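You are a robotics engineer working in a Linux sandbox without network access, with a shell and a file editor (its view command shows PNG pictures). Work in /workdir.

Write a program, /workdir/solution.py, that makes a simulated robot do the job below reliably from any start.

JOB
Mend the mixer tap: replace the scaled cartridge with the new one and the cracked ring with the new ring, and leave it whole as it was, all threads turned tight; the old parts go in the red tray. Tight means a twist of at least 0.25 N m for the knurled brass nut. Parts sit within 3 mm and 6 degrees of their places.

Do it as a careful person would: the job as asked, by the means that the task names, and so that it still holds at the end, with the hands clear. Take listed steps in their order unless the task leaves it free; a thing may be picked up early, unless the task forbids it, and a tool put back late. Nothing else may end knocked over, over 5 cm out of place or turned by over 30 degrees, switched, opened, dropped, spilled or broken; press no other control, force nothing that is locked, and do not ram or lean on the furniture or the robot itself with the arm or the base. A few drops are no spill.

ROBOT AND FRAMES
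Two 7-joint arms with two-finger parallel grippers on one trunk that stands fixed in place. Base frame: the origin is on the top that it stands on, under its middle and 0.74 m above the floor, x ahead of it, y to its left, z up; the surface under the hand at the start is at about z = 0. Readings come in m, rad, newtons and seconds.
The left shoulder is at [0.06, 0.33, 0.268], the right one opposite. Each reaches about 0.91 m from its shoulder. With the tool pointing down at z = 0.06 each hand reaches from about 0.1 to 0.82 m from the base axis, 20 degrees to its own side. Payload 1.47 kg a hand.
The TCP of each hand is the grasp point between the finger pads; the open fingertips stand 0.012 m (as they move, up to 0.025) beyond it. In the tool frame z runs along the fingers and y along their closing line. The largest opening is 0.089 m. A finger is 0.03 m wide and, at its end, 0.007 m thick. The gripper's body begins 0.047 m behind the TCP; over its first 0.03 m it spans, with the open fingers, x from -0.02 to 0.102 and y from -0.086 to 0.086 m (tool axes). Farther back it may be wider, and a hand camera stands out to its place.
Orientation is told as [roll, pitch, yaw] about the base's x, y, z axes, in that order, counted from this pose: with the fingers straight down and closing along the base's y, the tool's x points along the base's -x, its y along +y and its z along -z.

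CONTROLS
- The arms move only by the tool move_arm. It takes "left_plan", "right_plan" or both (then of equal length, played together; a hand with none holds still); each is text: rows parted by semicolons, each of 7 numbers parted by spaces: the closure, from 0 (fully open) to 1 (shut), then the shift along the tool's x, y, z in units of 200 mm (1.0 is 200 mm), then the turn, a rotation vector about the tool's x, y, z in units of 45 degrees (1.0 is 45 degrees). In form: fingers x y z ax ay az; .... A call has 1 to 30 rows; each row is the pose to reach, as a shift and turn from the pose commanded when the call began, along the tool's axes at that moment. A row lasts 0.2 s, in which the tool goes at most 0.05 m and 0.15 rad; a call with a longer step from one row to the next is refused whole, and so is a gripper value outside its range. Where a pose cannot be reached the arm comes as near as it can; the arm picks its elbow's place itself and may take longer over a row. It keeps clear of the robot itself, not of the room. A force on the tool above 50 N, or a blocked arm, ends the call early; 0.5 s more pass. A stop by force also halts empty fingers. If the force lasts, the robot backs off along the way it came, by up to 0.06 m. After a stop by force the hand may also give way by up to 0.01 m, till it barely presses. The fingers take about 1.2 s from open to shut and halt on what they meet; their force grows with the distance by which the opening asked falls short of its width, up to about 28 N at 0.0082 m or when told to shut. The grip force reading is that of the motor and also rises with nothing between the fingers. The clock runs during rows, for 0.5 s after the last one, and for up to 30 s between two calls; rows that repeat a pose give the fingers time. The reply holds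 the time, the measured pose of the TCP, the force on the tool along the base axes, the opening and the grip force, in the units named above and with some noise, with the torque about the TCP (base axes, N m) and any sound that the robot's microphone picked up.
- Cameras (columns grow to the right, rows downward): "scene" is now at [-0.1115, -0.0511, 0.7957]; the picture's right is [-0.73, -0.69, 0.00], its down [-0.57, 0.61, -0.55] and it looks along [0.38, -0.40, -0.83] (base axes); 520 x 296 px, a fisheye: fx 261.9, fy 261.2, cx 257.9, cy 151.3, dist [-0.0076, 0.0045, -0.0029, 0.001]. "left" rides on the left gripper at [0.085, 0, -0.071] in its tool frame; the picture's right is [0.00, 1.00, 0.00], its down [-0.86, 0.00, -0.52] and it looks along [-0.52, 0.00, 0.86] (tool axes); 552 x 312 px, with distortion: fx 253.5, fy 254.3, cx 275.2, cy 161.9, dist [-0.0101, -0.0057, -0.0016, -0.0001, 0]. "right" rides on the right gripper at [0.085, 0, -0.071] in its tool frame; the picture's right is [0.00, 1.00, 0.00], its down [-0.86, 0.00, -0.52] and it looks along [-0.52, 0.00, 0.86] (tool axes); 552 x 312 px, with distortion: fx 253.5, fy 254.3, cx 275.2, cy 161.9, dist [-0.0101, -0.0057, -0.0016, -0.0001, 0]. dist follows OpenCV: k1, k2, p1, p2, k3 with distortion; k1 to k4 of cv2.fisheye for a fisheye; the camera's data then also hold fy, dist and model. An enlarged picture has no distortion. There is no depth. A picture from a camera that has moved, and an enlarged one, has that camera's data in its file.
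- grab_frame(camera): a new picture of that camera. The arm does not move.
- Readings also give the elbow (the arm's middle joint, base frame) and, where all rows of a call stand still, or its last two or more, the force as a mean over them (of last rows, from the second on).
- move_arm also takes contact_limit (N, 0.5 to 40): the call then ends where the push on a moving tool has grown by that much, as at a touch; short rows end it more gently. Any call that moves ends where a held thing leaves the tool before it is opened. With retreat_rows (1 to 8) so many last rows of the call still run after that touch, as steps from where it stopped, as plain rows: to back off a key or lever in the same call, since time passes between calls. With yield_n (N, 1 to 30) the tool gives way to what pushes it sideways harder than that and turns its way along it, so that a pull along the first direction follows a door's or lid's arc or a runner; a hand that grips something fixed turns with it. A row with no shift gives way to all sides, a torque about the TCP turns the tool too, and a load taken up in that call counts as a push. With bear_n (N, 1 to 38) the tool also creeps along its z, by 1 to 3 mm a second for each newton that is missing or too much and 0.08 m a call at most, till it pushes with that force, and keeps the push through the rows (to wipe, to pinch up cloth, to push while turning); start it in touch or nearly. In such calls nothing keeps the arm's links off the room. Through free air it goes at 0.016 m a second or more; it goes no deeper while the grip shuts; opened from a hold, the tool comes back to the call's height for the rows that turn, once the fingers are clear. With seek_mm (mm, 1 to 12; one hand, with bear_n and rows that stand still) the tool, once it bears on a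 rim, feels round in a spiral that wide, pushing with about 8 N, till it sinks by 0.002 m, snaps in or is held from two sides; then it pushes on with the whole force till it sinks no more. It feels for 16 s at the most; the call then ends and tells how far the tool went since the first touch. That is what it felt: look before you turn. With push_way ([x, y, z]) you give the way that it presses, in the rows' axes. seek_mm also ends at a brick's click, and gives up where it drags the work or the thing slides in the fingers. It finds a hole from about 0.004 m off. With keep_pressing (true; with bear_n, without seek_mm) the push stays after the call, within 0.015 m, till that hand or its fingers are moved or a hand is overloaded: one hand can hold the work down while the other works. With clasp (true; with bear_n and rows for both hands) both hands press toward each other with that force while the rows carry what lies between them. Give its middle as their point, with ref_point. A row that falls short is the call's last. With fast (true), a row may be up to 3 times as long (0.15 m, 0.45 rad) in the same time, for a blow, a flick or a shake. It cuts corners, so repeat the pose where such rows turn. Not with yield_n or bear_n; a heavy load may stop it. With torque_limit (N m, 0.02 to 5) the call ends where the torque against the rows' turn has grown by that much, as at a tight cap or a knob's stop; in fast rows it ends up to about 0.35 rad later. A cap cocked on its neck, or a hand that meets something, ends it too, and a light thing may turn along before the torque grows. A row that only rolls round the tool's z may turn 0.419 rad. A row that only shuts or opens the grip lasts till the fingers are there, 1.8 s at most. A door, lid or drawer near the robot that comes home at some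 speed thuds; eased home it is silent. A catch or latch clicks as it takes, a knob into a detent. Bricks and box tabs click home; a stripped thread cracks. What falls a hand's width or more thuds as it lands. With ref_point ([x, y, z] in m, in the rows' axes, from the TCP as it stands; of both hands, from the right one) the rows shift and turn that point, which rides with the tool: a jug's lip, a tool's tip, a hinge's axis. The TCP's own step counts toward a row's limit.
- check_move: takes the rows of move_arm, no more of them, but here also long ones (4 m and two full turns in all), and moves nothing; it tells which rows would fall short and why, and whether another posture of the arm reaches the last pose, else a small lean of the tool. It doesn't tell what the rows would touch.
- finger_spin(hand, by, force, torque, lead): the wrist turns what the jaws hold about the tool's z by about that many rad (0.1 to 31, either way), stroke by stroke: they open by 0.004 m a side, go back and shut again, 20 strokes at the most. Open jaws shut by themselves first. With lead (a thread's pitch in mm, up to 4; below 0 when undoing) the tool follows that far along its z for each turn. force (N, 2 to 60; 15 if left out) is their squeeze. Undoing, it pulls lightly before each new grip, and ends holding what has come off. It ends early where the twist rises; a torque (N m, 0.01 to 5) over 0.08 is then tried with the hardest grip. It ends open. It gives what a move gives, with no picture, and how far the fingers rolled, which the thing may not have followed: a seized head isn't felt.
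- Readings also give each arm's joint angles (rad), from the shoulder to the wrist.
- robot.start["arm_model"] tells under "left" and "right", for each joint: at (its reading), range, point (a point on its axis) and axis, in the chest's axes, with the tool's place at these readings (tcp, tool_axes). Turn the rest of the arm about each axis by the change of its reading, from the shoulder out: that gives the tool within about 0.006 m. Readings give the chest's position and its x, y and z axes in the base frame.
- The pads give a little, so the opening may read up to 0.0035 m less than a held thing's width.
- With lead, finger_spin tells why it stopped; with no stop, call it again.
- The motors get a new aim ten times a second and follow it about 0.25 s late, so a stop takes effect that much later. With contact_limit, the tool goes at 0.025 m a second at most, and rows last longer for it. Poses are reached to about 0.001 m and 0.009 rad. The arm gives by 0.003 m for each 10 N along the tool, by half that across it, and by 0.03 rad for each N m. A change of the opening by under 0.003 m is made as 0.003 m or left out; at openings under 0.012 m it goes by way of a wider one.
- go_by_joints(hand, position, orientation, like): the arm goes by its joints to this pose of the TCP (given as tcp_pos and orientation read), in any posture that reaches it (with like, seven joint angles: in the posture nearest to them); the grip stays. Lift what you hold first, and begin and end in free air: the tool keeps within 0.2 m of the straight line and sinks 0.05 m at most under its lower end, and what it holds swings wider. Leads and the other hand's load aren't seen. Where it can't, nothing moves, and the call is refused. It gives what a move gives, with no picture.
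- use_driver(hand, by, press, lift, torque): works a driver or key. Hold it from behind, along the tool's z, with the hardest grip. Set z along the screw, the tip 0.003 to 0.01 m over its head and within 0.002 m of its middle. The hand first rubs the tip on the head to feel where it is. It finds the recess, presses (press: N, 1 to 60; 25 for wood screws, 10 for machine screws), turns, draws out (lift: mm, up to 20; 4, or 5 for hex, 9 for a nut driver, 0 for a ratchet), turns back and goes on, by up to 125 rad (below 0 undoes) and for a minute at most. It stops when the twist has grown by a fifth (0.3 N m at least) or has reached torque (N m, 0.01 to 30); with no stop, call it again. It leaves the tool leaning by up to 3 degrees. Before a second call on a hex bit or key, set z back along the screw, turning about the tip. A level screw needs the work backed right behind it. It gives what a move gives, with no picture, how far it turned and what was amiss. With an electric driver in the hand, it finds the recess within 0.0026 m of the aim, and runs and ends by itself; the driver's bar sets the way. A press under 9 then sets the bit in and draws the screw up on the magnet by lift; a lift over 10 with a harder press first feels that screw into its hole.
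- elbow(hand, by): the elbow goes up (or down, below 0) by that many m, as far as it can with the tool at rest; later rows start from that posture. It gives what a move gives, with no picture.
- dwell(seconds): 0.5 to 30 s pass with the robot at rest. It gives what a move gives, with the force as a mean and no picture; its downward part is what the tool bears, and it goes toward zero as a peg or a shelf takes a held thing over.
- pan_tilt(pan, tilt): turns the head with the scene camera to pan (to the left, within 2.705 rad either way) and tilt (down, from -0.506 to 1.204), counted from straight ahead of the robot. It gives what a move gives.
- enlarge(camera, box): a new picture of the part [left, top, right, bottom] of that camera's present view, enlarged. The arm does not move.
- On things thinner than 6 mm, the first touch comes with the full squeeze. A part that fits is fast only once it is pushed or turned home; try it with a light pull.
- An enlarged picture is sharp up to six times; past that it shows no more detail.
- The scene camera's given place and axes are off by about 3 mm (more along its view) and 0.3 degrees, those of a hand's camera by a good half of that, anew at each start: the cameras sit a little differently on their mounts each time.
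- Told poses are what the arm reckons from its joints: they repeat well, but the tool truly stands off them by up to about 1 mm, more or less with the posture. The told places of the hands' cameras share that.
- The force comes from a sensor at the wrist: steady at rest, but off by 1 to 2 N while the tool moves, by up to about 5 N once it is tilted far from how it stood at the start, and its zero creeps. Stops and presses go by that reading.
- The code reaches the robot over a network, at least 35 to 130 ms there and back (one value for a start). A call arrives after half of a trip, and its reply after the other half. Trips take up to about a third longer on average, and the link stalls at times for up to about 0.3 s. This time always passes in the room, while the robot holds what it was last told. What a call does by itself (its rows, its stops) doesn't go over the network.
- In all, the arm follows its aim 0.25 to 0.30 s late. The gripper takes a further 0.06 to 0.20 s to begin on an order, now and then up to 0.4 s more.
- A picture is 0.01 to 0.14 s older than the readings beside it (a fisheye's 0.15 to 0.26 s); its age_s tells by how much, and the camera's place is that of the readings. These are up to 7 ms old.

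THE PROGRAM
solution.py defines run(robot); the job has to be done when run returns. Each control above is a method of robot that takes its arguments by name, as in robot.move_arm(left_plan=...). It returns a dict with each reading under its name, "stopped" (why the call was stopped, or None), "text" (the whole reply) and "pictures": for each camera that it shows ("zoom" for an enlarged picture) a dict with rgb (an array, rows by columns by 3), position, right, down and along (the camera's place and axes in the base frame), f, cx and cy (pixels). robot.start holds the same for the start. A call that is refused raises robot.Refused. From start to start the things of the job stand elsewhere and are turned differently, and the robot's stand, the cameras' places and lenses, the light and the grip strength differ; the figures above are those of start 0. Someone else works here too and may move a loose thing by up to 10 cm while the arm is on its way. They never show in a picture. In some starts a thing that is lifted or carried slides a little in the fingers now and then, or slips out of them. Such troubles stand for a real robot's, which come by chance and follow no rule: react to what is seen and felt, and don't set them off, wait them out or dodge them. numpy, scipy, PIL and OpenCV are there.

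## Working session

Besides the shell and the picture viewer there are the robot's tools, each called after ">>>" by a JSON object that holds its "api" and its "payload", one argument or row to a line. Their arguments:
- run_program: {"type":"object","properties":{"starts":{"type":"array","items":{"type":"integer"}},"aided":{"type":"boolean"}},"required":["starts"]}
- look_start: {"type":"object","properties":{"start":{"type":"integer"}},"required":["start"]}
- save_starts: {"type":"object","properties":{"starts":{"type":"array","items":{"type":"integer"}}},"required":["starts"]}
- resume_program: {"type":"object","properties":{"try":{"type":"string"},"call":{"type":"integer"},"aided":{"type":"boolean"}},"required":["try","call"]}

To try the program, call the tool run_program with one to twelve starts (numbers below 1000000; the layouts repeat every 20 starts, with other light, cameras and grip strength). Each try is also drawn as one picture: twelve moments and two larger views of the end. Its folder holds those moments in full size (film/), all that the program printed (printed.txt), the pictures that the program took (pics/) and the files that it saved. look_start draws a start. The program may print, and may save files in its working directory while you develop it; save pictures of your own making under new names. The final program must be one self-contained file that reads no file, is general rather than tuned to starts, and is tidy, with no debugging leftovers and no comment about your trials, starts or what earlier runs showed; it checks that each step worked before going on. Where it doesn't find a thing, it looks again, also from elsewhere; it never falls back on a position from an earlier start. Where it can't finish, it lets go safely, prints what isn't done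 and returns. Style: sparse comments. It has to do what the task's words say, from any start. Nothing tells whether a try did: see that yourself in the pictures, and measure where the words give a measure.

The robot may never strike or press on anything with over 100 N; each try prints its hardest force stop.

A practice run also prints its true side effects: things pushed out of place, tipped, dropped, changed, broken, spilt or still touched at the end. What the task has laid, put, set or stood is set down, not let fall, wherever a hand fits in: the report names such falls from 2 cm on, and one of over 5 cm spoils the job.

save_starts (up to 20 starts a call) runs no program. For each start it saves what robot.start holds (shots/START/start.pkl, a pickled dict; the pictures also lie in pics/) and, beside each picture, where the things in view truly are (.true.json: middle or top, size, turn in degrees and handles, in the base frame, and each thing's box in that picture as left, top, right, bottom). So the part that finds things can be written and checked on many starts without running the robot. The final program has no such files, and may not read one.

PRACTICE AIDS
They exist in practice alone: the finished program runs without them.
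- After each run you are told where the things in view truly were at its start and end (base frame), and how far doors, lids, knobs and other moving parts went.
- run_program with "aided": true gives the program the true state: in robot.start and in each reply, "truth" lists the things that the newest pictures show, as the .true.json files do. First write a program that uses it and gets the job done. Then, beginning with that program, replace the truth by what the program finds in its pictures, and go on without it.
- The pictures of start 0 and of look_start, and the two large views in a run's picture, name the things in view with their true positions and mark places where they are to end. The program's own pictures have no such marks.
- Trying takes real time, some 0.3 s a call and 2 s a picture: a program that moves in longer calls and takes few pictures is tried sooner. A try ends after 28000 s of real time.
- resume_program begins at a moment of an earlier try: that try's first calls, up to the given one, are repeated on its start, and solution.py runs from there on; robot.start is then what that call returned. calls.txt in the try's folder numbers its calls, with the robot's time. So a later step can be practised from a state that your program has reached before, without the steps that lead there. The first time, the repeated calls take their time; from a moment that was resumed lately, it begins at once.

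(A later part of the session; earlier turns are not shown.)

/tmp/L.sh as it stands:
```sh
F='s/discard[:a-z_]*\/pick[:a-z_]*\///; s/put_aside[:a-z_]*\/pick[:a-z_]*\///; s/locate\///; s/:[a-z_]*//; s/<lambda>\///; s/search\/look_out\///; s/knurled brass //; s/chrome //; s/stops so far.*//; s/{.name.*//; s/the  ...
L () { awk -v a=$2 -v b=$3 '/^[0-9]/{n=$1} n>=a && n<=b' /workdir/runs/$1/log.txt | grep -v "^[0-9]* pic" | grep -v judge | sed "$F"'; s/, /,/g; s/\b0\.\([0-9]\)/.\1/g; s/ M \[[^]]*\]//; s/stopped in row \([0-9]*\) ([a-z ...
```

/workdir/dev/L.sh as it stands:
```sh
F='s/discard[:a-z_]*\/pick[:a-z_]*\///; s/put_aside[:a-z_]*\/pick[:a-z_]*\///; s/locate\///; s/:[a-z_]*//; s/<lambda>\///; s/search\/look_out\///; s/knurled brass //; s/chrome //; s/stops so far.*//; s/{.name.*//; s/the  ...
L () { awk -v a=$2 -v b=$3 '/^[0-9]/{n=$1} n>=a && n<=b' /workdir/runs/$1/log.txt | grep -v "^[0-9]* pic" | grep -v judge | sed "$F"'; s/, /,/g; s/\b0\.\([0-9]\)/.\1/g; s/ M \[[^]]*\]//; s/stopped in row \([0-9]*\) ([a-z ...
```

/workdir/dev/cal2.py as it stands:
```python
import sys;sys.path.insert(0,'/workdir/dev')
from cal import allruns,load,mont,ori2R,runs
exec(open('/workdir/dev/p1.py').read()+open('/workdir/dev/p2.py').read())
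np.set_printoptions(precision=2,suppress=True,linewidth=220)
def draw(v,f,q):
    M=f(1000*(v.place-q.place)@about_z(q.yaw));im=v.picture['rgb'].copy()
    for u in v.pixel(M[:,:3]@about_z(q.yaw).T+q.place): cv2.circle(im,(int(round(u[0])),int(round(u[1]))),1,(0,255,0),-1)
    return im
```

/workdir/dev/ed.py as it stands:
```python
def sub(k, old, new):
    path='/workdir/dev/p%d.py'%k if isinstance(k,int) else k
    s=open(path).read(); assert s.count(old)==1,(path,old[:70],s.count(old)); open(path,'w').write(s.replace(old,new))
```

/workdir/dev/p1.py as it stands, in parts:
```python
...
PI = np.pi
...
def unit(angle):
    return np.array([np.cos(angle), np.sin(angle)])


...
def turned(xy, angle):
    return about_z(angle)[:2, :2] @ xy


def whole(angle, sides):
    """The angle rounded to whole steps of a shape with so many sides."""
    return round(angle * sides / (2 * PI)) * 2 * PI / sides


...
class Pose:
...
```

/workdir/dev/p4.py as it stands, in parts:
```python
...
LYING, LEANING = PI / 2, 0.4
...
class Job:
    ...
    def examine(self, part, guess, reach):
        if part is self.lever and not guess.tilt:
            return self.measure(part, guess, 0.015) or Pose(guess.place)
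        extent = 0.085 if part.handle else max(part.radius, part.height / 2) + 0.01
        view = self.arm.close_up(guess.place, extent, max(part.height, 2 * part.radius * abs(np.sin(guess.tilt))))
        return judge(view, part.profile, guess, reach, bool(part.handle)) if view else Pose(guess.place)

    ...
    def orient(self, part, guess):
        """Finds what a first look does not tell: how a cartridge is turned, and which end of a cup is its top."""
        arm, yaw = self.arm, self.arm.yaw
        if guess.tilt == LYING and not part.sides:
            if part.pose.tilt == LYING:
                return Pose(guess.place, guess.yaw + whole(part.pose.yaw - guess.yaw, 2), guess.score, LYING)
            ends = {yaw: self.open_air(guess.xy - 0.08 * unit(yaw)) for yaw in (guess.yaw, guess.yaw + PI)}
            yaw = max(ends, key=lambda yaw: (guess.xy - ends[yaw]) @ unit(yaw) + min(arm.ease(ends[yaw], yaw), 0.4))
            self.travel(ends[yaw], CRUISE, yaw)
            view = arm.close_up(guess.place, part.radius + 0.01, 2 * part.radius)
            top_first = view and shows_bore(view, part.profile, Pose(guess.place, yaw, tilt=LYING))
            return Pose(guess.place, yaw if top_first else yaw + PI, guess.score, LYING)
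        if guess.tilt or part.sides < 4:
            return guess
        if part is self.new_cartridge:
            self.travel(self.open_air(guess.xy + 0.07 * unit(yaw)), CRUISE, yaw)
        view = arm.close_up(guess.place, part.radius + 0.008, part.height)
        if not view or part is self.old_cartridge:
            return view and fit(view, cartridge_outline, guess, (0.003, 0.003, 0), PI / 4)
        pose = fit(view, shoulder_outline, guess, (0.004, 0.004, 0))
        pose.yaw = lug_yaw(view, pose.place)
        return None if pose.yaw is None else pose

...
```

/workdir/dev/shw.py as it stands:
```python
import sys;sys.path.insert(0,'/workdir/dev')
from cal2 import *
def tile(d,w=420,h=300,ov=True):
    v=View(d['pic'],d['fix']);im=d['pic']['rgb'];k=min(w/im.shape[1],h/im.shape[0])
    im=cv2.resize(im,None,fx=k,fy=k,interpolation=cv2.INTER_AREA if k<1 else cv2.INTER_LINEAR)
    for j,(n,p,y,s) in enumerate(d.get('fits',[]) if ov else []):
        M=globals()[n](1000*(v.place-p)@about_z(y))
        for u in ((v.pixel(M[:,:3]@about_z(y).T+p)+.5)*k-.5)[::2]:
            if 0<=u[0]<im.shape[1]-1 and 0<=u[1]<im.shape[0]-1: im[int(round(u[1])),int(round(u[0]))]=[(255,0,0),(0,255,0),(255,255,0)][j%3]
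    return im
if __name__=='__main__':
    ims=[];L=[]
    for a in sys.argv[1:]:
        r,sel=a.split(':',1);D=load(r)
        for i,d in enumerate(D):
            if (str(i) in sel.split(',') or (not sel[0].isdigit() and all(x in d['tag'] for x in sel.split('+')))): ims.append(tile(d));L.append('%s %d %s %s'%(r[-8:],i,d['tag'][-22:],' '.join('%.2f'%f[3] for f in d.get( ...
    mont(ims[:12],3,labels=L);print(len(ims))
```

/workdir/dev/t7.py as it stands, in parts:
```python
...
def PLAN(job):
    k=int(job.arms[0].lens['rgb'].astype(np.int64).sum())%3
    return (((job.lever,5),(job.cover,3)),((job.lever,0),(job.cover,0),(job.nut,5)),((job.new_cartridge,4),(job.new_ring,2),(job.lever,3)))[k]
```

>>> {"api": "run_program", "payload": {
  "starts": [47,58,59,60,61,62,63,64,65,66,67,68],
  "aided": true
}}

```text
start 47: the program ran to its end; ended at 625 s after 348 calls; force stops 0; side effects: none; picture: runs/038_start47/film.png
truly, at the start (base frame, m): mixer tap body middle [0.3, -0.299, 0.054], turned -100.0 degrees; new cartridge middle [0.346, 0.019, 0.037], turned -99.0 degrees; new ring middle [0.337, -0.051, 0.008], turned -99.0 degrees; chrome cover middle [0.31, -0.238, 0.113], turned -100.0 degrees; chrome lever middle [0.305, -0.272, 0.147], turned -100.0 degrees; scrap tray top [0.401, -0.558, 0.004], turned -107.0 degrees; leaflet middle [0.56, -0.167, 0.133], turned -99.0 degrees; red tray middle [0.401, -0.558, 0.013], turned -107.0 degrees; parts tray middle [0.342, -0.016, 0.006], turned -99.0 degrees
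truly, at the end (base frame, m): mixer tap body middle [0.3, -0.299, 0.054], turned -99.0 degrees; new cartridge middle [0.308, -0.237, 0.111], turned -100.0 degrees; new ring middle [0.31, -0.238, 0.116], turned 160.0 degrees; chrome cover middle [0.31, -0.238, 0.113], turned -102.0 degrees; chrome lever middle [0.304, -0.272, 0.147], turned -100.0 degrees; scaled cartridge middle [0.41, -0.518, 0.037], turned -150.0 degrees; cracked ring middle [0.399, -0.561, 0.008], turned 136.0 degrees; scrap tray top [0.401, -0.558, 0.004], turned -107.0 degrees; red tray middle [0.401, -0.558, 0.013], turned -107.0 degrees; red towel middle [0.449, 0.39, 0.023], its own corners [[0.488, 0.42, 0.006], [0.494, 0.507, 0.015], [0.461, 0.377, 0.056], [0.371, 0.273, 0.001]], 20% lying open
finished
real 627 sim 625.0 calls 348

start 58: the program ran to its end; ended at 874 s after 489 calls; force stops 0; side effects: none; picture: runs/038_start58/film.png
truly, at the start (base frame, m): mixer tap body middle [0.201, -0.033, 0.054], turned -109.0 degrees; new cartridge middle [0.348, 0.287, 0.037], turned -68.0 degrees; new ring middle [0.375, 0.222, 0.008], turned -68.0 degrees; chrome cover middle [0.221, 0.026, 0.113], turned -109.0 degrees; chrome lever middle [0.209, -0.007, 0.147], turned -109.0 degrees; scrap tray top [0.314, -0.291, 0.004], turned -104.0 degrees; leaflet middle [0.536, -0.145, 0.133], turned -97.0 degrees; red tray middle [0.314, -0.291, 0.013], turned -104.0 degrees; parts tray middle [0.362, 0.255, 0.006], turned -68.0 degrees
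truly, at the end (base frame, m): mixer tap body middle [0.2, -0.033, 0.054], turned -108.0 degrees; new cartridge middle [0.501, 0.329, 0.033], turned -128.0 degrees; new ring middle [0.375, 0.222, 0.008], turned -68.0 degrees; knurled brass nut middle [0.344, -0.061, 0.013], turned -60.0 degrees; chrome cover middle [0.248, 0.154, 0.018], turned -60.0 degrees; chrome lever middle [0.331, 0.06, 0.014], turned -90.0 degrees; scaled cartridge middle [0.304, -0.326, 0.037], turned -165.0 degrees; cracked ring middle [0.318, -0.286, 0.008], turned -120.0 degrees; scrap tray top [0.314, -0.291, 0.004], turned -104.0 degrees; red towel middle [0.448, 0.641, 0.023], its own corners [[0.488, 0.67, 0.006], [0.494, 0.758, 0.015], [0.461, 0.627, 0.056], [0.37, 0.523, 0.001]], 20% lying open
223 Slipped it slipped out of the fingers
261   found new cartridge in 37: rel[-353  207] y55 t90 s0.28 | true rel[-382  218] y145 t90 z-8
    seize 261 turn0 -0.7 True gap0.06 True
487 Trouble the new cartridge is not to be found
  lost new cartridge rel[-376  170] y-128 t180 z0
gave up
real 933 sim 874.2 calls 489

start 59: the program ran to its end; ended at 799 s after 451 calls; force stops 0; side effects: none; picture: runs/038_start59/film.png
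truly, at the start (base frame, m): mixer tap body middle [0.375, -0.004, 0.054], turned -81.0 degrees; new cartridge middle [0.401, 0.317, 0.037], turned -107.0 degrees; new ring middle [0.382, 0.25, 0.008], turned -107.0 degrees; chrome cover middle [0.365, 0.057, 0.113], turned -81.0 degrees; chrome lever middle [0.371, 0.022, 0.147], turned -81.0 degrees; scrap tray top [0.352, -0.282, 0.004], turned -96.0 degrees; red tray middle [0.352, -0.282, 0.013], turned -96.0 degrees; leaflet middle [0.588, -0.07, 0.133], turned -88.0 degrees; parts tray middle [0.392, 0.283, 0.006], turned -107.0 degrees
truly, at the end (base frame, m): mixer tap body middle [0.372, 0.0, 0.054], turned -78.0 degrees; new cartridge middle [0.358, 0.06, 0.111], turned -78.0 degrees; chrome cover middle [0.36, 0.061, 0.113], turned -69.0 degrees; chrome lever middle [0.367, 0.027, 0.147], turned -79.0 degrees; scaled cartridge middle [0.346, -0.321, 0.037], turned -120.0 degrees; cracked ring middle [0.353, -0.275, 0.008], turned -49.0 degrees; scrap tray top [0.352, -0.282, 0.004], turned -96.0 degrees; red towel middle [0.449, 0.64, 0.023], its own corners [[0.488, 0.67, 0.006], [0.494, 0.757, 0.015], [0.461, 0.627, 0.056], [0.371, 0.523, 0.001]], 20% lying open
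136 Slipped it slipped out of the fingers
328 Miss the fingers did not get the new ring
338   found new ring in 10: rel[-197   83] y0 t0 s0.67 | true rel[-197   83] y-107 t0 z4
finished
real 776 sim 798.7 calls 451

start 60: the program ran to its end; ended at 729 s after 396 calls; force stops 0; side effects: none; picture: runs/038_start60/film.png
truly, at the start (base frame, m): mixer tap body middle [0.233, -0.371, 0.054], turned -100.0 degrees; new cartridge middle [0.262, -0.045, 0.037], turned -109.0 degrees; new ring middle [0.241, -0.112, 0.008], turned -109.0 degrees; chrome cover middle [0.244, -0.31, 0.113], turned -100.0 degrees; chrome lever middle [0.238, -0.344, 0.147], turned -100.0 degrees; scrap tray top [0.299, -0.698, 0.004], turned -53.0 degrees; parts tray middle [0.252, -0.079, 0.006], turned -109.0 degrees; leaflet middle [0.468, -0.294, 0.133], turned -86.0 degrees
truly, at the end (base frame, m): mixer tap body middle [0.231, -0.371, 0.054], turned -99.0 degrees; new cartridge middle [0.24, -0.309, 0.111], turned -98.0 degrees; new ring middle [0.242, -0.309, 0.116], turned 152.0 degrees; chrome cover middle [0.241, -0.309, 0.113], turned -99.0 degrees; chrome lever middle [0.236, -0.344, 0.147], turned -98.0 degrees; scaled cartridge middle [0.269, -0.66, 0.037], turned -165.0 degrees; cracked ring middle [0.304, -0.7, 0.008], turned -89.0 degrees; scrap tray top [0.299, -0.698, 0.004], turned -53.0 degrees; leaflet middle [0.468, -0.294, 0.133], turned -86.0 degrees
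329 Miss the fingers did not get the lever
337   found lever in 8: rel[206  49] y66 t0 s1.00 | true rel[172  58] y66 t0 z0
    seize 337 turn180 0.7 False gap0.06 True
359   found lever in 7: rel[-383   57] y-1 t0 s1.00 | true rel[-387   92] y-1 t0 z0
finished
real 720 sim 728.9 calls 396

start 61: the program ran to its end; ended at 626 s after 365 calls; force stops 0; side effects: none; picture: runs/038_start61/film.png
truly, at the start (base frame, m): mixer tap body middle [0.219, 0.054, 0.054], turned -74.0 degrees; new cartridge middle [0.279, 0.34, 0.037], turned -82.0 degrees; new ring middle [0.291, 0.271, 0.008], turned -82.0 degrees; chrome cover middle [0.202, 0.114, 0.113], turned -74.0 degrees; chrome lever middle [0.212, 0.08, 0.147], turned -74.0 degrees; scrap tray top [0.266, -0.251, 0.004], turned -85.0 degrees; leaflet middle [0.514, 0.026, 0.133], turned -82.0 degrees; parts tray middle [0.286, 0.306, 0.006], turned -82.0 degrees; red tray middle [0.266, -0.251, 0.013], turned -85.0 degrees
truly, at the end (base frame, m): mixer tap body middle [0.218, 0.057, 0.054], turned -74.0 degrees; new cartridge middle [0.2, 0.116, 0.111], turned -75.0 degrees; chrome cover middle [0.202, 0.116, 0.113], turned -75.0 degrees; chrome lever middle [0.21, 0.082, 0.147], turned -75.0 degrees; scaled cartridge middle [0.258, -0.21, 0.037], turned -90.0 degrees; cracked ring middle [0.264, -0.258, 0.008], turned -90.0 degrees; scrap tray top [0.266, -0.251, 0.004], turned -85.0 degrees; red towel middle [0.399, 0.69, 0.023], its own corners [[0.438, 0.72, 0.006], [0.444, 0.807, 0.015], [0.411, 0.677, 0.056], [0.321, 0.573, 0.001]], 20% lying open
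238 Miss the fingers did not get the new ring
248   found new ring in 10: rel[-181  158] y0 t0 s0.53 | true rel[-181  158] y-83 t0 z4
finished
real 603 sim 626.3 calls 365

start 62: the program ran to its end; ended at 664 s after 368 calls; force stops 0; side effects: none; picture: runs/038_start62/film.png
truly, at the start (base frame, m): mixer tap body middle [0.405, 0.065, 0.054], turned -126.0 degrees; new cartridge middle [0.407, 0.344, 0.037], turned -88.0 degrees; new ring middle [0.411, 0.274, 0.008], turned -88.0 degrees; chrome cover middle [0.441, 0.115, 0.113], turned -126.0 degrees; chrome lever middle [0.42, 0.087, 0.147], turned -126.0 degrees; scrap tray top [0.344, -0.27, 0.004], turned -76.0 degrees; red tray middle [0.344, -0.27, 0.013], turned -76.0 degrees; parts tray middle [0.41, 0.309, 0.006], turned -88.0 degrees; leaflet middle [0.632, -0.025, 0.133], turned -89.0 degrees
truly, at the end (base frame, m): mixer tap body middle [0.404, 0.064, 0.054], turned -125.0 degrees; new cartridge middle [0.439, 0.116, 0.111], turned -125.0 degrees; chrome cover middle [0.44, 0.115, 0.113], turned -125.0 degrees; chrome lever middle [0.419, 0.086, 0.147], turned -126.0 degrees; scaled cartridge middle [0.333, -0.225, 0.037], turned -150.0 degrees; cracked ring middle [0.346, -0.273, 0.008], turned -75.0 degrees; scrap tray top [0.344, -0.27, 0.004], turned -76.0 degrees
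finished
real 643 sim 663.8 calls 368

start 63: the program ran to its end; ended at 898 s after 500 calls; force stops 0; side effects: none; picture: runs/038_start63/film.png
truly, at the start (base frame, m): mixer tap body middle [0.238, -0.255, 0.054], turned -133.0 degrees; new cartridge middle [0.335, 0.054, 0.037], turned -82.0 degrees; new ring middle [0.347, -0.015, 0.008], turned -82.0 degrees; chrome cover middle [0.28, -0.21, 0.113], turned -133.0 degrees; chrome lever middle [0.256, -0.235, 0.147], turned -133.0 degrees; scrap tray top [0.256, -0.561, 0.004], turned -97.0 degrees; leaflet middle [0.536, -0.15, 0.133], turned -89.0 degrees; parts tray middle [0.342, 0.02, 0.006], turned -82.0 degrees; red tray middle [0.256, -0.561, 0.013], turned -97.0 degrees
truly, at the end (base frame, m): mixer tap body middle [0.236, -0.257, 0.054], turned -132.0 degrees; new cartridge middle [0.277, -0.21, 0.111], turned -132.0 degrees; new ring middle [0.278, -0.211, 0.116], turned 145.0 degrees; chrome cover middle [0.278, -0.211, 0.113], turned -132.0 degrees; chrome lever middle [0.254, -0.236, 0.147], turned -133.0 degrees; scaled cartridge middle [0.261, -0.517, 0.037], turned 150.0 degrees; cracked ring middle [0.256, -0.565, 0.008], turned 105.0 degrees; scrap tray top [0.256, -0.561, 0.004], turned -97.0 degrees; red tray middle [0.256, -0.561, 0.013], turned -97.0 degrees; red towel middle [0.399, 0.39, 0.023], its own corners [[0.438, 0.42, 0.006], [0.444, 0.507, 0.015], [0.411, 0.377, 0.056], [0.321, 0.273, 0.001]], 20% lying open
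72 Slipped it slipped out of the fingers
145   found lever in 72: rel[ 32 230] y-16 t90 s0.35 | true rel[  1 212] y73 t90 z-11
158   found lever in 8: rel[  0 254] y158 t0 s1.00 | true rel[ 13 221] y159 t0 z0
171   found lever in 8: rel[ 20 274] y158 t0 s1.00 | true rel[ 33 241] y159 t0 z0
    seize 171 turn0 0.0 False gap0.04 True
192   found lever in 7: rel[ 84 206] y119 t0 s1.00 | true rel[ 74 171] y120 t0 z0
200 Slipped it slipped out of the fingers
209   found lever in 8: rel[ 81 211] y126 t0 s1.00 | true rel[ 75 176] y126 t0 z0
finished
real 896 sim 898.4 calls 500

start 64: the program ran to its end; ended at 625 s after 340 calls; force stops 0; side effects: none; picture: runs/038_start64/film.png
truly, at the start (base frame, m): mixer tap body middle [0.23, -0.192, 0.054], turned -116.0 degrees; new cartridge middle [0.261, 0.148, 0.037], turned -86.0 degrees; new ring middle [0.268, 0.078, 0.008], turned -86.0 degrees; chrome cover middle [0.257, -0.137, 0.113], turned -116.0 degrees; chrome lever middle [0.242, -0.168, 0.147], turned -116.0 degrees; scrap tray top [0.247, -0.453, 0.004], turned -101.0 degrees; leaflet middle [0.473, -0.219, 0.133], turned -85.0 degrees; red tray middle [0.247, -0.453, 0.013], turned -101.0 degrees; parts tray middle [0.265, 0.113, 0.006], turned -86.0 degrees
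truly, at the end (base frame, m): mixer tap body middle [0.224, -0.199, 0.054], turned -115.0 degrees; new cartridge middle [0.248, -0.143, 0.111], turned -116.0 degrees; new ring middle [0.249, -0.144, 0.116], turned 152.0 degrees; chrome cover middle [0.25, -0.143, 0.113], turned -116.0 degrees; chrome lever middle [0.235, -0.175, 0.147], turned -115.0 degrees; scaled cartridge middle [0.256, -0.408, 0.037], turned -180.0 degrees; cracked ring middle [0.248, -0.457, 0.008], turned 91.0 degrees; scrap tray top [0.247, -0.453, 0.004], turned -101.0 degrees; red towel middle [0.348, 0.491, 0.023], its own corners [[0.388, 0.52, 0.006], [0.394, 0.608, 0.015], [0.361, 0.477, 0.056], [0.27, 0.373, 0.001]], 20% lying open; red tray middle [0.247, -0.453, 0.013], turned -101.0 degrees
finished
real 611 sim 624.6 calls 340

start 65: the program ran to its end; ended at 660 s after 361 calls; force stops 0; side effects: none; picture: runs/038_start65/film.png
truly, at the start (base frame, m): mixer tap body middle [0.26, 0.007, 0.054], turned -74.0 degrees; new cartridge middle [0.387, 0.334, 0.037], turned -67.0 degrees; new ring middle [0.416, 0.27, 0.008], turned -67.0 degrees; chrome cover middle [0.243, 0.067, 0.113], turned -74.0 degrees; chrome lever middle [0.253, 0.033, 0.147], turned -74.0 degrees; scrap tray top [0.363, -0.3, 0.004], turned -99.0 degrees; leaflet middle [0.572, -0.102, 0.133], turned -86.0 degrees; parts tray middle [0.402, 0.303, 0.006], turned -67.0 degrees; red tray middle [0.363, -0.3, 0.013], turned -99.0 degrees
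truly, at the end (base frame, m): mixer tap body middle [0.259, 0.008, 0.054], turned -73.0 degrees; new cartridge middle [0.239, 0.066, 0.111], turned -74.0 degrees; chrome cover middle [0.241, 0.067, 0.113], turned -74.0 degrees; chrome lever middle [0.251, 0.034, 0.147], turned -73.0 degrees; scaled cartridge middle [0.355, -0.34, 0.037], turned -135.0 degrees; cracked ring middle [0.365, -0.295, 0.008], turned -60.0 degrees; scrap tray top [0.363, -0.3, 0.004], turned -99.0 degrees
finished
real 634 sim 660.2 calls 361

start 66: the program ran to its end; ended at 715 s after 389 calls; force stops 0; side effects: none; picture: runs/038_start66/film.png
truly, at the start (base frame, m): mixer tap body middle [0.255, -0.184, 0.054], turned -94.0 degrees; new cartridge middle [0.244, 0.088, 0.037], turned -97.0 degrees; new ring middle [0.237, 0.018, 0.008], turned -97.0 degrees; chrome cover middle [0.26, -0.122, 0.113], turned -94.0 degrees; chrome lever middle [0.257, -0.157, 0.147], turned -94.0 degrees; scrap tray top [0.271, -0.569, 0.004], turned -95.0 degrees; leaflet middle [0.459, -0.195, 0.133], turned -87.0 degrees; red tray middle [0.271, -0.569, 0.013], turned -95.0 degrees; parts tray middle [0.241, 0.053, 0.006], turned -97.0 degrees
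truly, at the end (base frame, m): mixer tap body middle [0.254, -0.185, 0.054], turned -93.0 degrees; new cartridge middle [0.255, -0.123, 0.111], turned -93.0 degrees; new ring middle [0.257, -0.123, 0.116], turned 172.0 degrees; chrome cover middle [0.257, -0.123, 0.113], turned -91.0 degrees; chrome lever middle [0.254, -0.158, 0.147], turned -94.0 degrees; scaled cartridge middle [0.277, -0.524, 0.037], turned 165.0 degrees; cracked ring middle [0.271, -0.573, 0.008], turned 150.0 degrees; scrap tray top [0.272, -0.569, 0.004], turned -95.0 degrees; red towel middle [0.348, 0.441, 0.023], its own corners [[0.388, 0.47, 0.006], [0.394, 0.558, 0.015], [0.361, 0.427, 0.056], [0.271, 0.323, 0.001]], 20% lying open; red tray middle [0.272, -0.569, 0.013], turned -95.0 degrees
323 Miss the fingers did not get the lever
331   found lever in 8: rel[-216  143] y-30 t0 s1.00 | true rel[-198  173] y-30 t0 z0
    seize 331 turn180 0.7 False gap0.06 True
354   found lever in 7: rel[417 179] y28 t0 s1.00 | true rel[400 207] y28 t0 z0
finished
real 693 sim 714.5 calls 389

start 67: the program ran to its end; ended at 632 s after 357 calls; force stops 0; side effects: none; picture: runs/038_start67/film.png
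truly, at the start (base frame, m): mixer tap body middle [0.3, -0.299, 0.054], turned -100.0 degrees; new cartridge middle [0.346, 0.019, 0.037], turned -99.0 degrees; new ring middle [0.337, -0.051, 0.008], turned -99.0 degrees; chrome cover middle [0.31, -0.238, 0.113], turned -100.0 degrees; chrome lever middle [0.305, -0.272, 0.147], turned -100.0 degrees; scrap tray top [0.401, -0.558, 0.004], turned -107.0 degrees; leaflet middle [0.56, -0.167, 0.133], turned -99.0 degrees; parts tray middle [0.342, -0.016, 0.006], turned -99.0 degrees; red tray middle [0.401, -0.558, 0.013], turned -107.0 degrees
truly, at the end (base frame, m): mixer tap body middle [0.298, -0.3, 0.054], turned -98.0 degrees; new cartridge middle [0.306, -0.238, 0.111], turned -99.0 degrees; new ring middle [0.307, -0.238, 0.116], turned 161.0 degrees; chrome cover middle [0.307, -0.238, 0.113], turned -100.0 degrees; chrome lever middle [0.302, -0.273, 0.147], turned -98.0 degrees; scaled cartridge middle [0.408, -0.518, 0.037], turned -150.0 degrees; cracked ring middle [0.398, -0.564, 0.008], turned 136.0 degrees; scrap tray top [0.401, -0.558, 0.004], turned -107.0 degrees; red tray middle [0.401, -0.558, 0.013], turned -107.0 degrees; red towel middle [0.449, 0.39, 0.023], its own corners [[0.488, 0.42, 0.006], [0.494, 0.507, 0.015], [0.461, 0.377, 0.056], [0.371, 0.273, 0.001]], 20% lying open
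finished
real 634 sim 631.9 calls 357

start 68: the program ran to its end; ended at 650 s after 355 calls; force stops 0; side effects: none; picture: runs/038_start68/film.png
truly, at the start (base frame, m): mixer tap body middle [0.386, 0.046, 0.054], turned -56.0 degrees; new cartridge middle [0.424, 0.314, 0.037], turned -72.0 degrees; new ring middle [0.447, 0.248, 0.008], turned -72.0 degrees; chrome cover middle [0.351, 0.097, 0.113], turned -56.0 degrees; chrome lever middle [0.371, 0.068, 0.147], turned -56.0 degrees; scrap tray top [0.445, -0.238, 0.004], turned -97.0 degrees; red tray middle [0.445, -0.238, 0.013], turned -97.0 degrees; leaflet middle [0.641, -0.03, 0.133], turned -92.0 degrees; parts tray middle [0.436, 0.281, 0.006], turned -72.0 degrees
truly, at the end (base frame, m): mixer tap body middle [0.383, 0.047, 0.054], turned -56.0 degrees; new cartridge middle [0.347, 0.098, 0.111], turned -56.0 degrees; chrome cover middle [0.348, 0.099, 0.113], turned -58.0 degrees; chrome lever middle [0.368, 0.07, 0.147], turned -56.0 degrees; scaled cartridge middle [0.439, -0.276, 0.037], turned -120.0 degrees; cracked ring middle [0.444, -0.235, 0.008], turned 150.0 degrees; scrap tray top [0.445, -0.238, 0.004], turned -97.0 degrees
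finished
real 621 sim 649.5 calls 355
```

```bash
cd /workdir && awk '/^[0-9]/{n=$1} n>=223 && n<=261' runs/038_start58/log.txt | grep "judge\|pic\|TRUTH" | sed 's/fit_on.*look_out//; s/   */ /g' | cut -c1-120 | tail -24; cat dev/js.py | head -20
```

```text
 judge (417.4 340.1 0.0 y0.0 s0.03) -> (413.9 337.5 0.0 y0.0 s0.02)
243 pic 73 /candidates:new_cartridge left
244 pic 74 /candidates/examine:new_cartridge zoom
 judge (519.4 320.1 0.0 y-11.2 s0.09 t90) -> (523.5 313.4 0.0 y-35.0 s-0.06 t90)
245 pic 75 /candidates/examine:new_cartridge zoom
 judge (345.4 212.1 4.0 y157.5 s0.05 t90) -> (351.5 214.9 4.0 y167.9 s0.04 t90)
246 pic 76 /candidates/examine:new_cartridge zoom
 judge (519.4 282.1 0.0 y56.3 s0.05 t90) -> (521.4 283.2 0.0 y57.8 s0.10 t90)
250 pic 77 /candidates:new_cartridge left
251 pic 78 /candidates/examine:new_cartridge zoom
 judge (253.4 198.1 0.0 y0.0 s0.06) -> (261.2 191.5 0.0 y0.0 s0.06)
252 pic 79 /candidates/examine:new_cartridge zoom
 judge (277.4 190.1 0.0 y0.0 s0.06) -> (276.5 179.5 0.0 y0.0 s0.01)
253 pic 80 /candidates/examine:new_cartridge zoom
 judge (411.4 232.1 4.0 y0.0 s0.06) -> (416.9 231.8 4.0 y0.0 s-0.02)
255 pic 81 /candidates:new_cartridge left
256 pic 82 /candidates/examine:new_cartridge zoom
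 judge (519.4 300.1 0.0 y45.0 s0.10 t90) -> (529.3 295.5 0.0 y55.0 s0.33 t90)
257 pic 83 /candidates/examine:new_cartridge zoom
 judge (275.4 176.1 0.0 y157.5 s0.10 t90) -> (279.1 169.3 0.0 y157.9 s-0.04 t90)
258 pic 84 /candidates/examine:new_cartridge zoom
 judge (223.4 132.1 0.0 y45.0 s0.09 t90) -> (224.8 133.0 0.0 y27.1 s0.06 t90)
261 pic 85 /confirm/examine:new_cartridge zoom
 judge (529.3 295.5 0.0 y55.0 s0.33 t90) -> (529.0 296.1 0.0 y55.0 s0.26 t90)
import sys,glob,pickle,collections
import numpy as np
NAMES={'lever':'chrome lever','cover':'chrome cover','nut':'knurled brass nut'}
R=collections.defaultdict(list)
for r in sorted(sum([glob.glob('/workdir/runs/%s_*'%p) for p in sys.argv[1:]],[])):
    try: D=pickle.load(open(r+'/data.pkl','rb'))
    except Exception: continue
    for d in D:
        if 'judge' not in d: continue
        prof,place,yaw,tilt,score,h=d['judge']
        name=[x for x in d['tag'].split('/') if ':' in x][0].split(':')[1].replace('_',' ')
        t=d['truth'].get(NAMES.get(name,name))
        hit=False
        if t and 'centre' in t:
            dist=np.linalg.norm(np.array(t['centre'][:2])-place[:2]);hit=dist<(0.045 if name=='lever' else 0.015)
        kind=name.split()[-1]
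        cls=lambda a:'up' if a<8 else 'inv' if a>170 else 'lie' if 75<a<105 else 'lean'
        tt=t['tilt'] if t else 0
        if kind=='ring' and tt>170: tt=0
        R[kind,cls(tt) if hit else 'decoy',cls(np.degrees(tilt)),'2' if 'confirm' in d['tag'] else '1'].append(score)
```

```bash
cd /workdir && python3 dev/shw.py 038_start58:73,81,82,85,74,76; python3 dev/js.py 03 | grep cartridge
```

```text
6
```

View /workdir/pics/m.png

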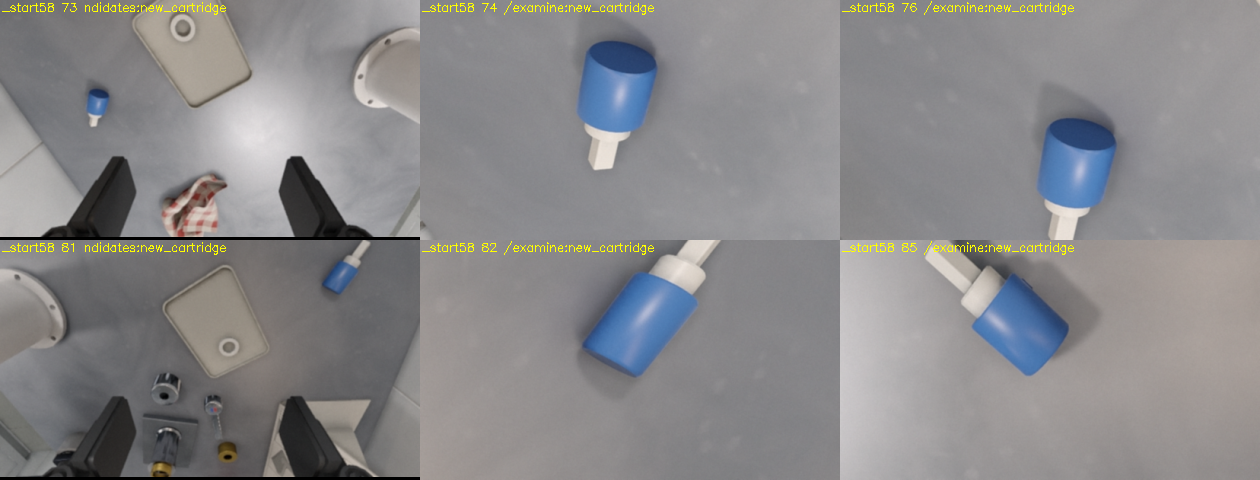

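```bash
cd /workdir && python3 dev/js.py 032 035 038 | grep cartridge | cut -c1-250
```

```text
('cartridge', 'decoy', 'lie', '1') 133 top [0.33 0.28 0.28 0.28 0.26 0.26 0.26 0.26]
('cartridge', 'decoy', 'lie', '2') 23 top [0.29 0.28 0.28 0.27 0.27 0.26 0.26 0.26]
('cartridge', 'decoy', 'up', '1') 209 top [0.27 0.21 0.2  0.19 0.19 0.19 0.19 0.18]
('cartridge', 'decoy', 'up', '2') 11 top [ 0.19  0.14  0.12  0.01  0.    0.    0.   -0.01]
('cartridge', 'inv', 'lie', '1') 8 [0.02 0.04 0.08 0.11 0.12]
('cartridge', 'inv', 'up', '1') 8 [0.09 0.09 0.1  0.12 0.12]
('cartridge', 'inv', 'up', '2') 1 [0.11 0.11 0.11 0.11 0.11]
('cartridge', 'lie', 'lie', '1') 27 [0.15 0.25 0.4  0.45 0.46]
('cartridge', 'lie', 'lie', '2') 25 [0.15 0.16 0.4  0.45 0.52]
('cartridge', 'lie', 'up', '1') 9 [0.   0.01 0.12 0.23 0.24]
('cartridge', 'lie', 'up', '2') 3 [-0.14 -0.14 -0.13 -0.06 -0.04]
('cartridge', 'up', 'lie', '1') 3 [0.06 0.06 0.09 0.12 0.12]
('cartridge', 'up', 'up', '1') 32 [0.05 0.26 0.36 0.42 0.44]
('cartridge', 'up', 'up', '2') 31 [0.22 0.25 0.3  0.32 0.35]
```

```bash
cd /workdir && python3 - <<'E'
import sys;sys.path.insert(0,'dev')
from ed import sub
sub(4,'''        if guess.tilt == LYING and not part.sides:
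            if part.pose.tilt == LYING:
                return Pose(guess.place, guess.yaw + whole(part.pose.yaw - guess.yaw, 2), guess.score, LYING)
''','''        if guess.tilt == LYING and part.sides == 4:
            reverse = Pose(guess.place + [*0.032 * unit(guess.yaw), 0], guess.yaw + PI, tilt=LYING)
            return max((self.examine(part, pose, 0.004) for pose in (guess, reverse)), key=lambda pose: pose.score)
        if guess.tilt == LYING and not part.sides:
            if part.pose.tilt == LYING:
                return Pose(guess.place, guess.yaw + whole(part.pose.yaw - guess.yaw, 2), guess.score, LYING)
''')
sub(4,'"""Finds what a first look does not tell: how a cartridge is turned, and which end of a cup is its top."""','"""Finds what a first look does not tell: which end of a lying part is its top, how a cartridge is turned."""')
sub('dev/t7.py',"(((job.lever,5),(job.cover,3)),((job.lever,0),(job.cover,0),(job.nut,5)),((job.new_cartridge,4),(job.new_ring,2),(job.lever,3)))[k]",
"(((job.lever,3),(job.cover,5)),((job.lever,0),(job.cover,0),(job.nut,3),(job.old_ring,2),(job.old_cartridge,3)),((job.lever,0),(job.cover,0),(job.nut,0),(job.old_ring,2),(job.old_cartridge,3),(job.new_cartridge,3)))[k]")
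sub('dev/t7.py',"S.n>520","S.n>650")
E
dev/mk dev/dropper.py dev/t7.py
```

```text
(no output)
```

>>> {"api": "run_program", "payload": {
  "starts": [1,3,7,10,14,17],
  "aided": true
}}

```text
start 1: the program ran to its end; ended at 1009 s after 677 calls; force stops 0; side effects: mixer old cartridge was dropped, not set down; picture: runs/039_start1/film.png
truly, at the start (base frame, m): mixer tap body middle [0.219, 0.055, 0.054], turned -74.0 degrees; new cartridge middle [0.279, 0.34, 0.037], turned -82.0 degrees; new ring middle [0.291, 0.271, 0.008], turned -82.0 degrees; chrome cover middle [0.202, 0.114, 0.113], turned -74.0 degrees; chrome lever middle [0.212, 0.08, 0.147], turned -74.0 degrees; scrap tray top [0.266, -0.251, 0.004], turned -85.0 degrees; parts tray middle [0.286, 0.306, 0.006], turned -82.0 degrees; leaflet middle [0.514, 0.026, 0.133], turned -82.0 degrees; red tray middle [0.266, -0.251, 0.013], turned -85.0 degrees
truly, at the end (base frame, m): mixer tap body middle [0.219, 0.056, 0.054], turned -74.0 degrees; new cartridge middle [0.254, 0.283, 0.037], turned -161.0 degrees; new ring middle [0.29, 0.259, 0.008], turned -84.0 degrees; knurled brass nut middle [0.235, 0.7, 0.013], turned -81.0 degrees; chrome cover middle [0.199, -0.121, 0.018], turned -135.0 degrees; chrome lever middle [0.349, -0.078, 0.014], turned -31.0 degrees; scaled cartridge middle [0.258, 0.386, 0.016], turned 32.0 degrees; cracked ring middle [0.373, 0.319, 0.004], turned 36.0 degrees; scrap tray top [0.266, -0.251, 0.004], turned -85.0 degrees; parts tray middle [0.287, 0.295, 0.006], turned -84.0 degrees; leaflet middle [0.517, 0.026, 0.133], turned -83.0 degrees
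nut 138 ok 181[43]:90/t90 drag 209[23]:90/t90 G120,0 245[20]:90/t90 G0,0T 273[14]:0/t0
nut 283 ok 425[142]:0/t0
cracked ring 463 ok intap
scaled cartridge 532 ok 568[28]:90/t90 G270,0 602[17]:90/t90 G0,-1T 628[11]:0/t0
scaled cartridge 657 BAD 669[12]:0/t87 OFF104
finished
real 1073 sim 1008.4 calls 669

start 3: the program ran to its end; ended at 680 s after 355 calls; force stops 0; side effects: none; picture: runs/039_start3/film.png
truly, at the start (base frame, m): mixer tap body middle [0.238, -0.255, 0.054], turned -133.0 degrees; new cartridge middle [0.335, 0.054, 0.037], turned -82.0 degrees; new ring middle [0.347, -0.015, 0.008], turned -82.0 degrees; chrome cover middle [0.28, -0.21, 0.113], turned -133.0 degrees; chrome lever middle [0.256, -0.235, 0.147], turned -133.0 degrees; leaflet middle [0.536, -0.15, 0.133], turned -89.0 degrees; parts tray middle [0.342, 0.02, 0.006], turned -82.0 degrees; red tray middle [0.256, -0.561, 0.013], turned -97.0 degrees
truly, at the end (base frame, m): mixer tap body middle [0.237, -0.256, 0.054], turned -132.0 degrees; new cartridge middle [0.335, 0.054, 0.037], turned -82.0 degrees; new ring middle [0.347, -0.015, 0.008], turned -82.0 degrees; chrome cover middle [0.279, -0.21, 0.113], turned -132.0 degrees; chrome lever middle [0.431, -0.471, 0.015], turned -172.0 degrees; scaled cartridge middle [0.277, -0.209, 0.111], turned -132.0 degrees; scrap tray top [0.256, -0.561, 0.004], turned -97.0 degrees; red tray middle [0.256, -0.561, 0.013], turned -97.0 degrees; leaflet middle [0.536, -0.15, 0.133], turned -89.0 degrees; red towel middle [0.399, 0.39, 0.023], its own corners [[0.438, 0.42, 0.006], [0.444, 0.507, 0.015], [0.411, 0.377, 0.056], [0.321, 0.273, 0.001]], 20% lying open
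lever 86 FAIL cap 106[20]:-90/t90 G90,0h 141[21]:-90/t90 G90,0h 174[20]:-90/t90 G90,0h 207[20]:-90/t90 G90,0h 240[20]:-90/t90 G90,0h 273[20]:-90/t90 G90,0h 306[20]:-90/t90 G90,0h 340[21]:-90/t90 G90,0h ([0.431, -0.471, 0.015], 90)
finished
real 806 sim 679.8 calls 353

start 7: the program ran to its end; ended at 759 s after 374 calls; force stops 0; side effects: none; picture: runs/039_start7/film.png
truly, at the start (base frame, m): mixer tap body middle [0.3, -0.299, 0.054], turned -100.0 degrees; new cartridge middle [0.346, 0.019, 0.037], turned -99.0 degrees; new ring middle [0.337, -0.051, 0.008], turned -99.0 degrees; chrome cover middle [0.311, -0.238, 0.113], turned -100.0 degrees; chrome lever middle [0.305, -0.272, 0.147], turned -100.0 degrees; scrap tray top [0.401, -0.558, 0.004], turned -107.0 degrees; leaflet middle [0.56, -0.166, 0.133], turned -99.0 degrees; parts tray middle [0.342, -0.016, 0.006], turned -99.0 degrees; red tray middle [0.401, -0.558, 0.013], turned -107.0 degrees
truly, at the end (base frame, m): mixer tap body middle [0.3, -0.299, 0.054], turned -99.0 degrees; new cartridge middle [0.352, 0.023, 0.037], turned -106.0 degrees; new ring middle [0.386, 0.017, 0.008], turned -141.0 degrees; chrome cover middle [0.309, -0.238, 0.113], turned -99.0 degrees; chrome lever middle [0.218, 0.165, 0.015], turned 27.0 degrees; scrap tray top [0.401, -0.558, 0.004], turned -107.0 degrees; parts tray middle [0.349, -0.007, 0.006], turned -101.0 degrees; leaflet middle [0.56, -0.166, 0.133], turned -99.0 degrees; red towel middle [0.448, 0.391, 0.023], its own corners [[0.488, 0.42, 0.006], [0.494, 0.508, 0.015], [0.461, 0.377, 0.056], [0.371, 0.273, 0.001]], 20% lying open
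lever 83 FAIL cap 102[19]:180/t169 x0,-1T x90,1 x60,1 drag 152[21]:180/t177 G0,-1T 293[127]:180/t90 OFF220 x120,0 x120,0 x150,0 drag 343[21]:180/t90 OFF201 x0,0 x150,0 x120,0 drag ([0.218, 0.165, 0.015], 90)
finished
real 893 sim 758.5 calls 372

start 10: the program ran to its end; ended at 1252 s after 620 calls; force stops 0; side effects: none; picture: runs/039_start10/film.png
truly, at the start (base frame, m): mixer tap body middle [0.32, -0.323, 0.054], turned -138.0 degrees; new cartridge middle [0.371, -0.01, 0.037], turned -100.0 degrees; new ring middle [0.361, -0.079, 0.008], turned -100.0 degrees; chrome cover middle [0.366, -0.281, 0.113], turned -138.0 degrees; chrome lever middle [0.34, -0.305, 0.147], turned -138.0 degrees; scrap tray top [0.336, -0.563, 0.004], turned -120.0 degrees; red tray middle [0.336, -0.563, 0.013], turned -120.0 degrees; parts tray middle [0.367, -0.044, 0.006], turned -100.0 degrees; leaflet middle [0.565, -0.298, 0.133], turned -87.0 degrees
truly, at the end (base frame, m): mixer tap body middle [0.319, -0.323, 0.054], turned -138.0 degrees; new cartridge middle [0.408, -0.031, 0.037], turned -121.0 degrees; new ring middle [0.373, -0.091, 0.008], turned -119.0 degrees; knurled brass nut middle [0.365, -0.281, 0.111], turned -138.0 degrees; chrome cover middle [0.208, 0.096, 0.027], turned -151.0 degrees; chrome lever middle [0.488, -0.656, 0.014], turned 34.0 degrees; scaled cartridge middle [0.364, -0.28, 0.111], turned -138.0 degrees; scrap tray top [0.336, -0.563, 0.004], turned -120.0 degrees; parts tray middle [0.39, -0.06, 0.006], turned -120.0 degrees; red towel middle [0.448, 0.341, 0.023], its own corners [[0.488, 0.37, 0.006], [0.494, 0.458, 0.015], [0.461, 0.327, 0.056], [0.371, 0.223, 0.001]], 20% lying open
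lever 66 ok 74[8]:0/t0 G0,0h 95[7]:0/t0
lever 123 ok 142[19]:180/t177 G0,-1T 320[164]:-90/t90 push 333[8]:0/t0
cover 347 FAIL cap 392[45]:180/t180 x0,-1T G0,1 429[14]:180/t180 G0,-1T 461[17]:90/t90 G0,0T 487[13]:180/t0 G0,-1T 519[18]:90/t90 G0,0T 545[13]:180/t180 G0,-1T 576[17]:90/t90 G0,0T 602[13]:180/t0 G0,-1T ([0.208, 0.096, 0.027], 90)
finished
real 1359 sim 1252.3 calls 616

start 14: the program ran to its end; ended at 1318 s after 745 calls; force stops 0; side effects: mixer old ring was dropped, not set down; picture: runs/039_start14/film.png
truly, at the start (base frame, m): mixer tap body middle [0.334, -0.38, 0.054], turned -127.0 degrees; new cartridge middle [0.333, -0.027, 0.037], turned -80.0 degrees; new ring middle [0.346, -0.095, 0.008], turned -80.0 degrees; chrome cover middle [0.371, -0.33, 0.113], turned -127.0 degrees; chrome lever middle [0.35, -0.358, 0.147], turned -127.0 degrees; scrap tray top [0.342, -0.647, 0.004], turned -92.0 degrees; red tray middle [0.342, -0.647, 0.013], turned -92.0 degrees; leaflet middle [0.587, -0.374, 0.133], turned -91.0 degrees; parts tray middle [0.34, -0.061, 0.006], turned -80.0 degrees
truly, at the end (base frame, m): mixer tap body middle [0.33, -0.379, 0.054], turned -125.0 degrees; new cartridge middle [0.184, -0.693, 0.033], turned -156.0 degrees; new ring middle [0.359, -0.113, 0.008], turned -30.0 degrees; knurled brass nut middle [0.381, -0.516, 0.013], turned -112.0 degrees; chrome cover middle [0.297, -0.214, 0.018], turned -101.0 degrees; chrome lever middle [0.41, -0.234, 0.014], turned -60.0 degrees; scaled cartridge middle [0.573, -0.041, 0.017], turned -91.0 degrees; cracked ring middle [0.243, -0.131, 0.004], turned -134.0 degrees; scrap tray top [0.342, -0.647, 0.004], turned -92.0 degrees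; red tray middle [0.342, -0.647, 0.013], turned -92.0 degrees
scaled cartridge 201 ok 217[16]:90/t89 drag 232[11]:0/t0
scaled cartridge 241 ok 251[10]:0/t0 G0,0 276[10]:0/t0
scaled cartridge 287 ok 315[28]:90/t90 G90,0 347[17]:90/t90 G0,-1T 371[10]:0/t0
new cartridge 382 ok 398[16]:90/t90 G180,0 429[17]:90/t90 G0,-1T 510[66]:0/t0
new cartridge 520 ok 537[17]:90/t90 G0,-1T 582[30]:0/t0
new cartridge 592 ok 609[17]:90/t90 G300,1 644[21]:90/t90 OFF32 G180,0 675[17]:90/t90 G180,0 711[21]:90/t90 G0,-1T 737[11]:0/t0
finished
real 1283 sim 1318.2 calls 737

start 17: the program ran to its end; ended at 1155 s after 689 calls; force stops 0; side effects: none; picture: runs/039_start17/film.png
truly, at the start (base frame, m): mixer tap body middle [0.309, 0.107, 0.054], turned -48.0 degrees; new cartridge middle [0.361, 0.367, 0.037], turned -95.0 degrees; new ring middle [0.356, 0.298, 0.008], turned -95.0 degrees; chrome cover middle [0.267, 0.153, 0.113], turned -48.0 degrees; chrome lever middle [0.291, 0.127, 0.147], turned -48.0 degrees; scrap tray top [0.306, -0.246, 0.004], turned -103.0 degrees; parts tray middle [0.359, 0.332, 0.006], turned -95.0 degrees; leaflet middle [0.568, 0.084, 0.133], turned -97.0 degrees; red tray middle [0.306, -0.246, 0.013], turned -103.0 degrees
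truly, at the end (base frame, m): mixer tap body middle [0.302, 0.107, 0.054], turned -44.0 degrees; new cartridge middle [0.364, 0.365, 0.037], turned -97.0 degrees; new ring middle [0.357, 0.294, 0.008], turned -97.0 degrees; knurled brass nut middle [0.258, 0.15, 0.111], turned -44.0 degrees; chrome cover middle [0.3, 0.523, 0.018], turned 154.0 degrees; chrome lever middle [0.265, 0.45, 0.014], turned 146.0 degrees; scrap tray top [0.306, -0.246, 0.004], turned -103.0 degrees; parts tray middle [0.36, 0.331, 0.006], turned -97.0 degrees; red towel middle [0.448, 0.741, 0.023], its own corners [[0.488, 0.77, 0.006], [0.494, 0.858, 0.015], [0.461, 0.727, 0.056], [0.37, 0.623, 0.001]], 20% lying open
lever 65 ok 83[18]:180/t180 G90,0h 116[18]:180/t177 G0,-1T 149[19]:-90/t90 push 161[8]:0/t0
lever 170 BAD 177[7]:0/t11
lever 177 PICKFAIL the fingers did not get the lever 193[8]:0/t11 207[8]:0/t11 221[8]:0/t11 235[8]:0/t11 249[8]:0/t11 263[8]:0/t11
cover 285 ok 391[106]:180/t180 G0,1 420[13]:180/t180 G0,-1T 449[17]:90/t90 G0,0T 511[50]:0/t0
cover 525 ok 586[61]:180/t180 x0,-1T G0,1 626[16]:180/t180 G0,-1T 658[20]:90/t90 G0,0T 685[15]:0/t0
finished
real 1185 sim 1154.4 calls 685
```

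```bash
cd /workdir && . dev/L.sh; L 039_start3 141 150 150 | grep -v TRUTH; J () { awk -v a=$2 -v b=$3 '/^[0-9]/{n=$1; if($2=="pic")p=$3} n>=a && n<=b && /judge/{print n,p,$6,$9,$10,$11,$12,$13,$14}' runs/$1/log.txt; }; J 039_start10 476 487;  J 039_start10 591 602 | tail -2; echo; J 039_start7 168 293 | awk '$4~/\((1[89]|2[0-6])[0-9]\./ && $5>110 && $5<210' | head -14
```

```text
 FOUND (466.6 -468.5 .0 y96.0 s0.28 t-90) 
142 227.6 rescue/<genexpr>/seize/travel r [.4074,-.4754,.2002] [.0,.009,-3.037] F [.1,.3,-.5] g .0397 0
143 229.0 rescue/<genexpr>/seize/travel r [.4069,-.4744,.2599] [-.002,.006,-3.035] F [.2,.1,-.4] g .0397 0
144 230.0 rescue/<genexpr>/seize r [.4069,-.4745,.2598] [-.002,.006,-3.035] F [.0,.2,-.2] g .0397 0
145 240.2 rescue/<genexpr>/seize r cl [.406,-.4757,.026] [.001,-.007,-3.035] F [.0,.2,-.4] g .0397 0
146 241.8 rescue/<genexpr>/seize r [.4058,-.4757,.0259] [.001,-.007,-3.035] F [.1,.0,-.4] g .008 28
147 244.9 rescue r [.405,-.4754,.2602] [.001,-.007,-3.035] F [.0,.1,-1.0] g .008 28
148 245.9 rescue r [.406,-.4758,.2599] [-.002,.004,-3.035] F [-.1,.4,-.9] g .008 28
149 247.1 rescue/travel r [.4039,-.468,.26] [.0,.002,-3.141] F [-.1,.0,-.9] g .008 28
150 249.1 rescue r [.4036,-.468,.1194] [-.001,.002,-3.141] F [.0,.5,-.7] g .008 28
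478 229 s0.29) 77.3 0.0 y0.0 s0.27)  
479 230 s0.12) 22.7 0.0 y0.0 s0.10)  
480 231 s0.07) -43.7 4.0 y0.0 s0.07)  
481 232 s0.20 (214.9 78.2 0.0 y0.0 s0.28 t180)
482 233 s0.10 (48.7 23.5 0.0 y0.0 s0.09 t180)
483 234 s0.06 (339.6 -64.6 4.0 y0.0 s0.10 t180)
486 235 s0.28 (215.9 77.7 0.0 y0.0 s0.33 t180)
487 236 s0.27) 77.4 0.0 y0.0 s0.24)  
601 277 s0.29 (223.5 52.4 0.0 y0.0 s0.30 t180)
602 278 s0.27) 52.3 0.0 y0.0 s0.25)  

175 67 s0.17 (192.3 134.6 0.0 y-138.9 s0.17 t180)
178 70 s0.14 (186.0 146.5 0.0 y-59.4 s0.19 t90)
181 73 s0.14 (189.2 141.8 0.0 y-43.3 s0.13 t-90)
189 78 s0.15 (181.1 147.5 0.0 y-146.3 s0.10 t180)
192 81 s0.18 (186.4 148.7 0.0 y-63.3 s0.31 t90)
193 82 s0.14 (197.2 129.0 0.0 y-51.8 s-0.06 t90)
195 84 s0.18 (187.0 141.3 0.0 y-49.3 s0.27 t-90)
196 85 s0.14 (194.9 126.8 0.0 y-36.2 s-0.08 t-90)
200 87 s0.31 (185.1 146.9 0.0 y-59.3 s0.06 t90)
201 88 s0.27 (188.4 140.9 0.0 y-39.8 s0.11 t-90)
210 94 s0.19 (183.0 146.0 0.0 y-145.7 s0.18 t180)
213 97 s0.15 (186.5 146.9 0.0 y-59.3 s0.24 t90)
216 100 s0.15 (183.0 150.1 0.0 y-47.2 s-0.14 t-90)
221 103 s0.24 (185.6 147.3 0.0 y-60.9 s0.15 t90)
```

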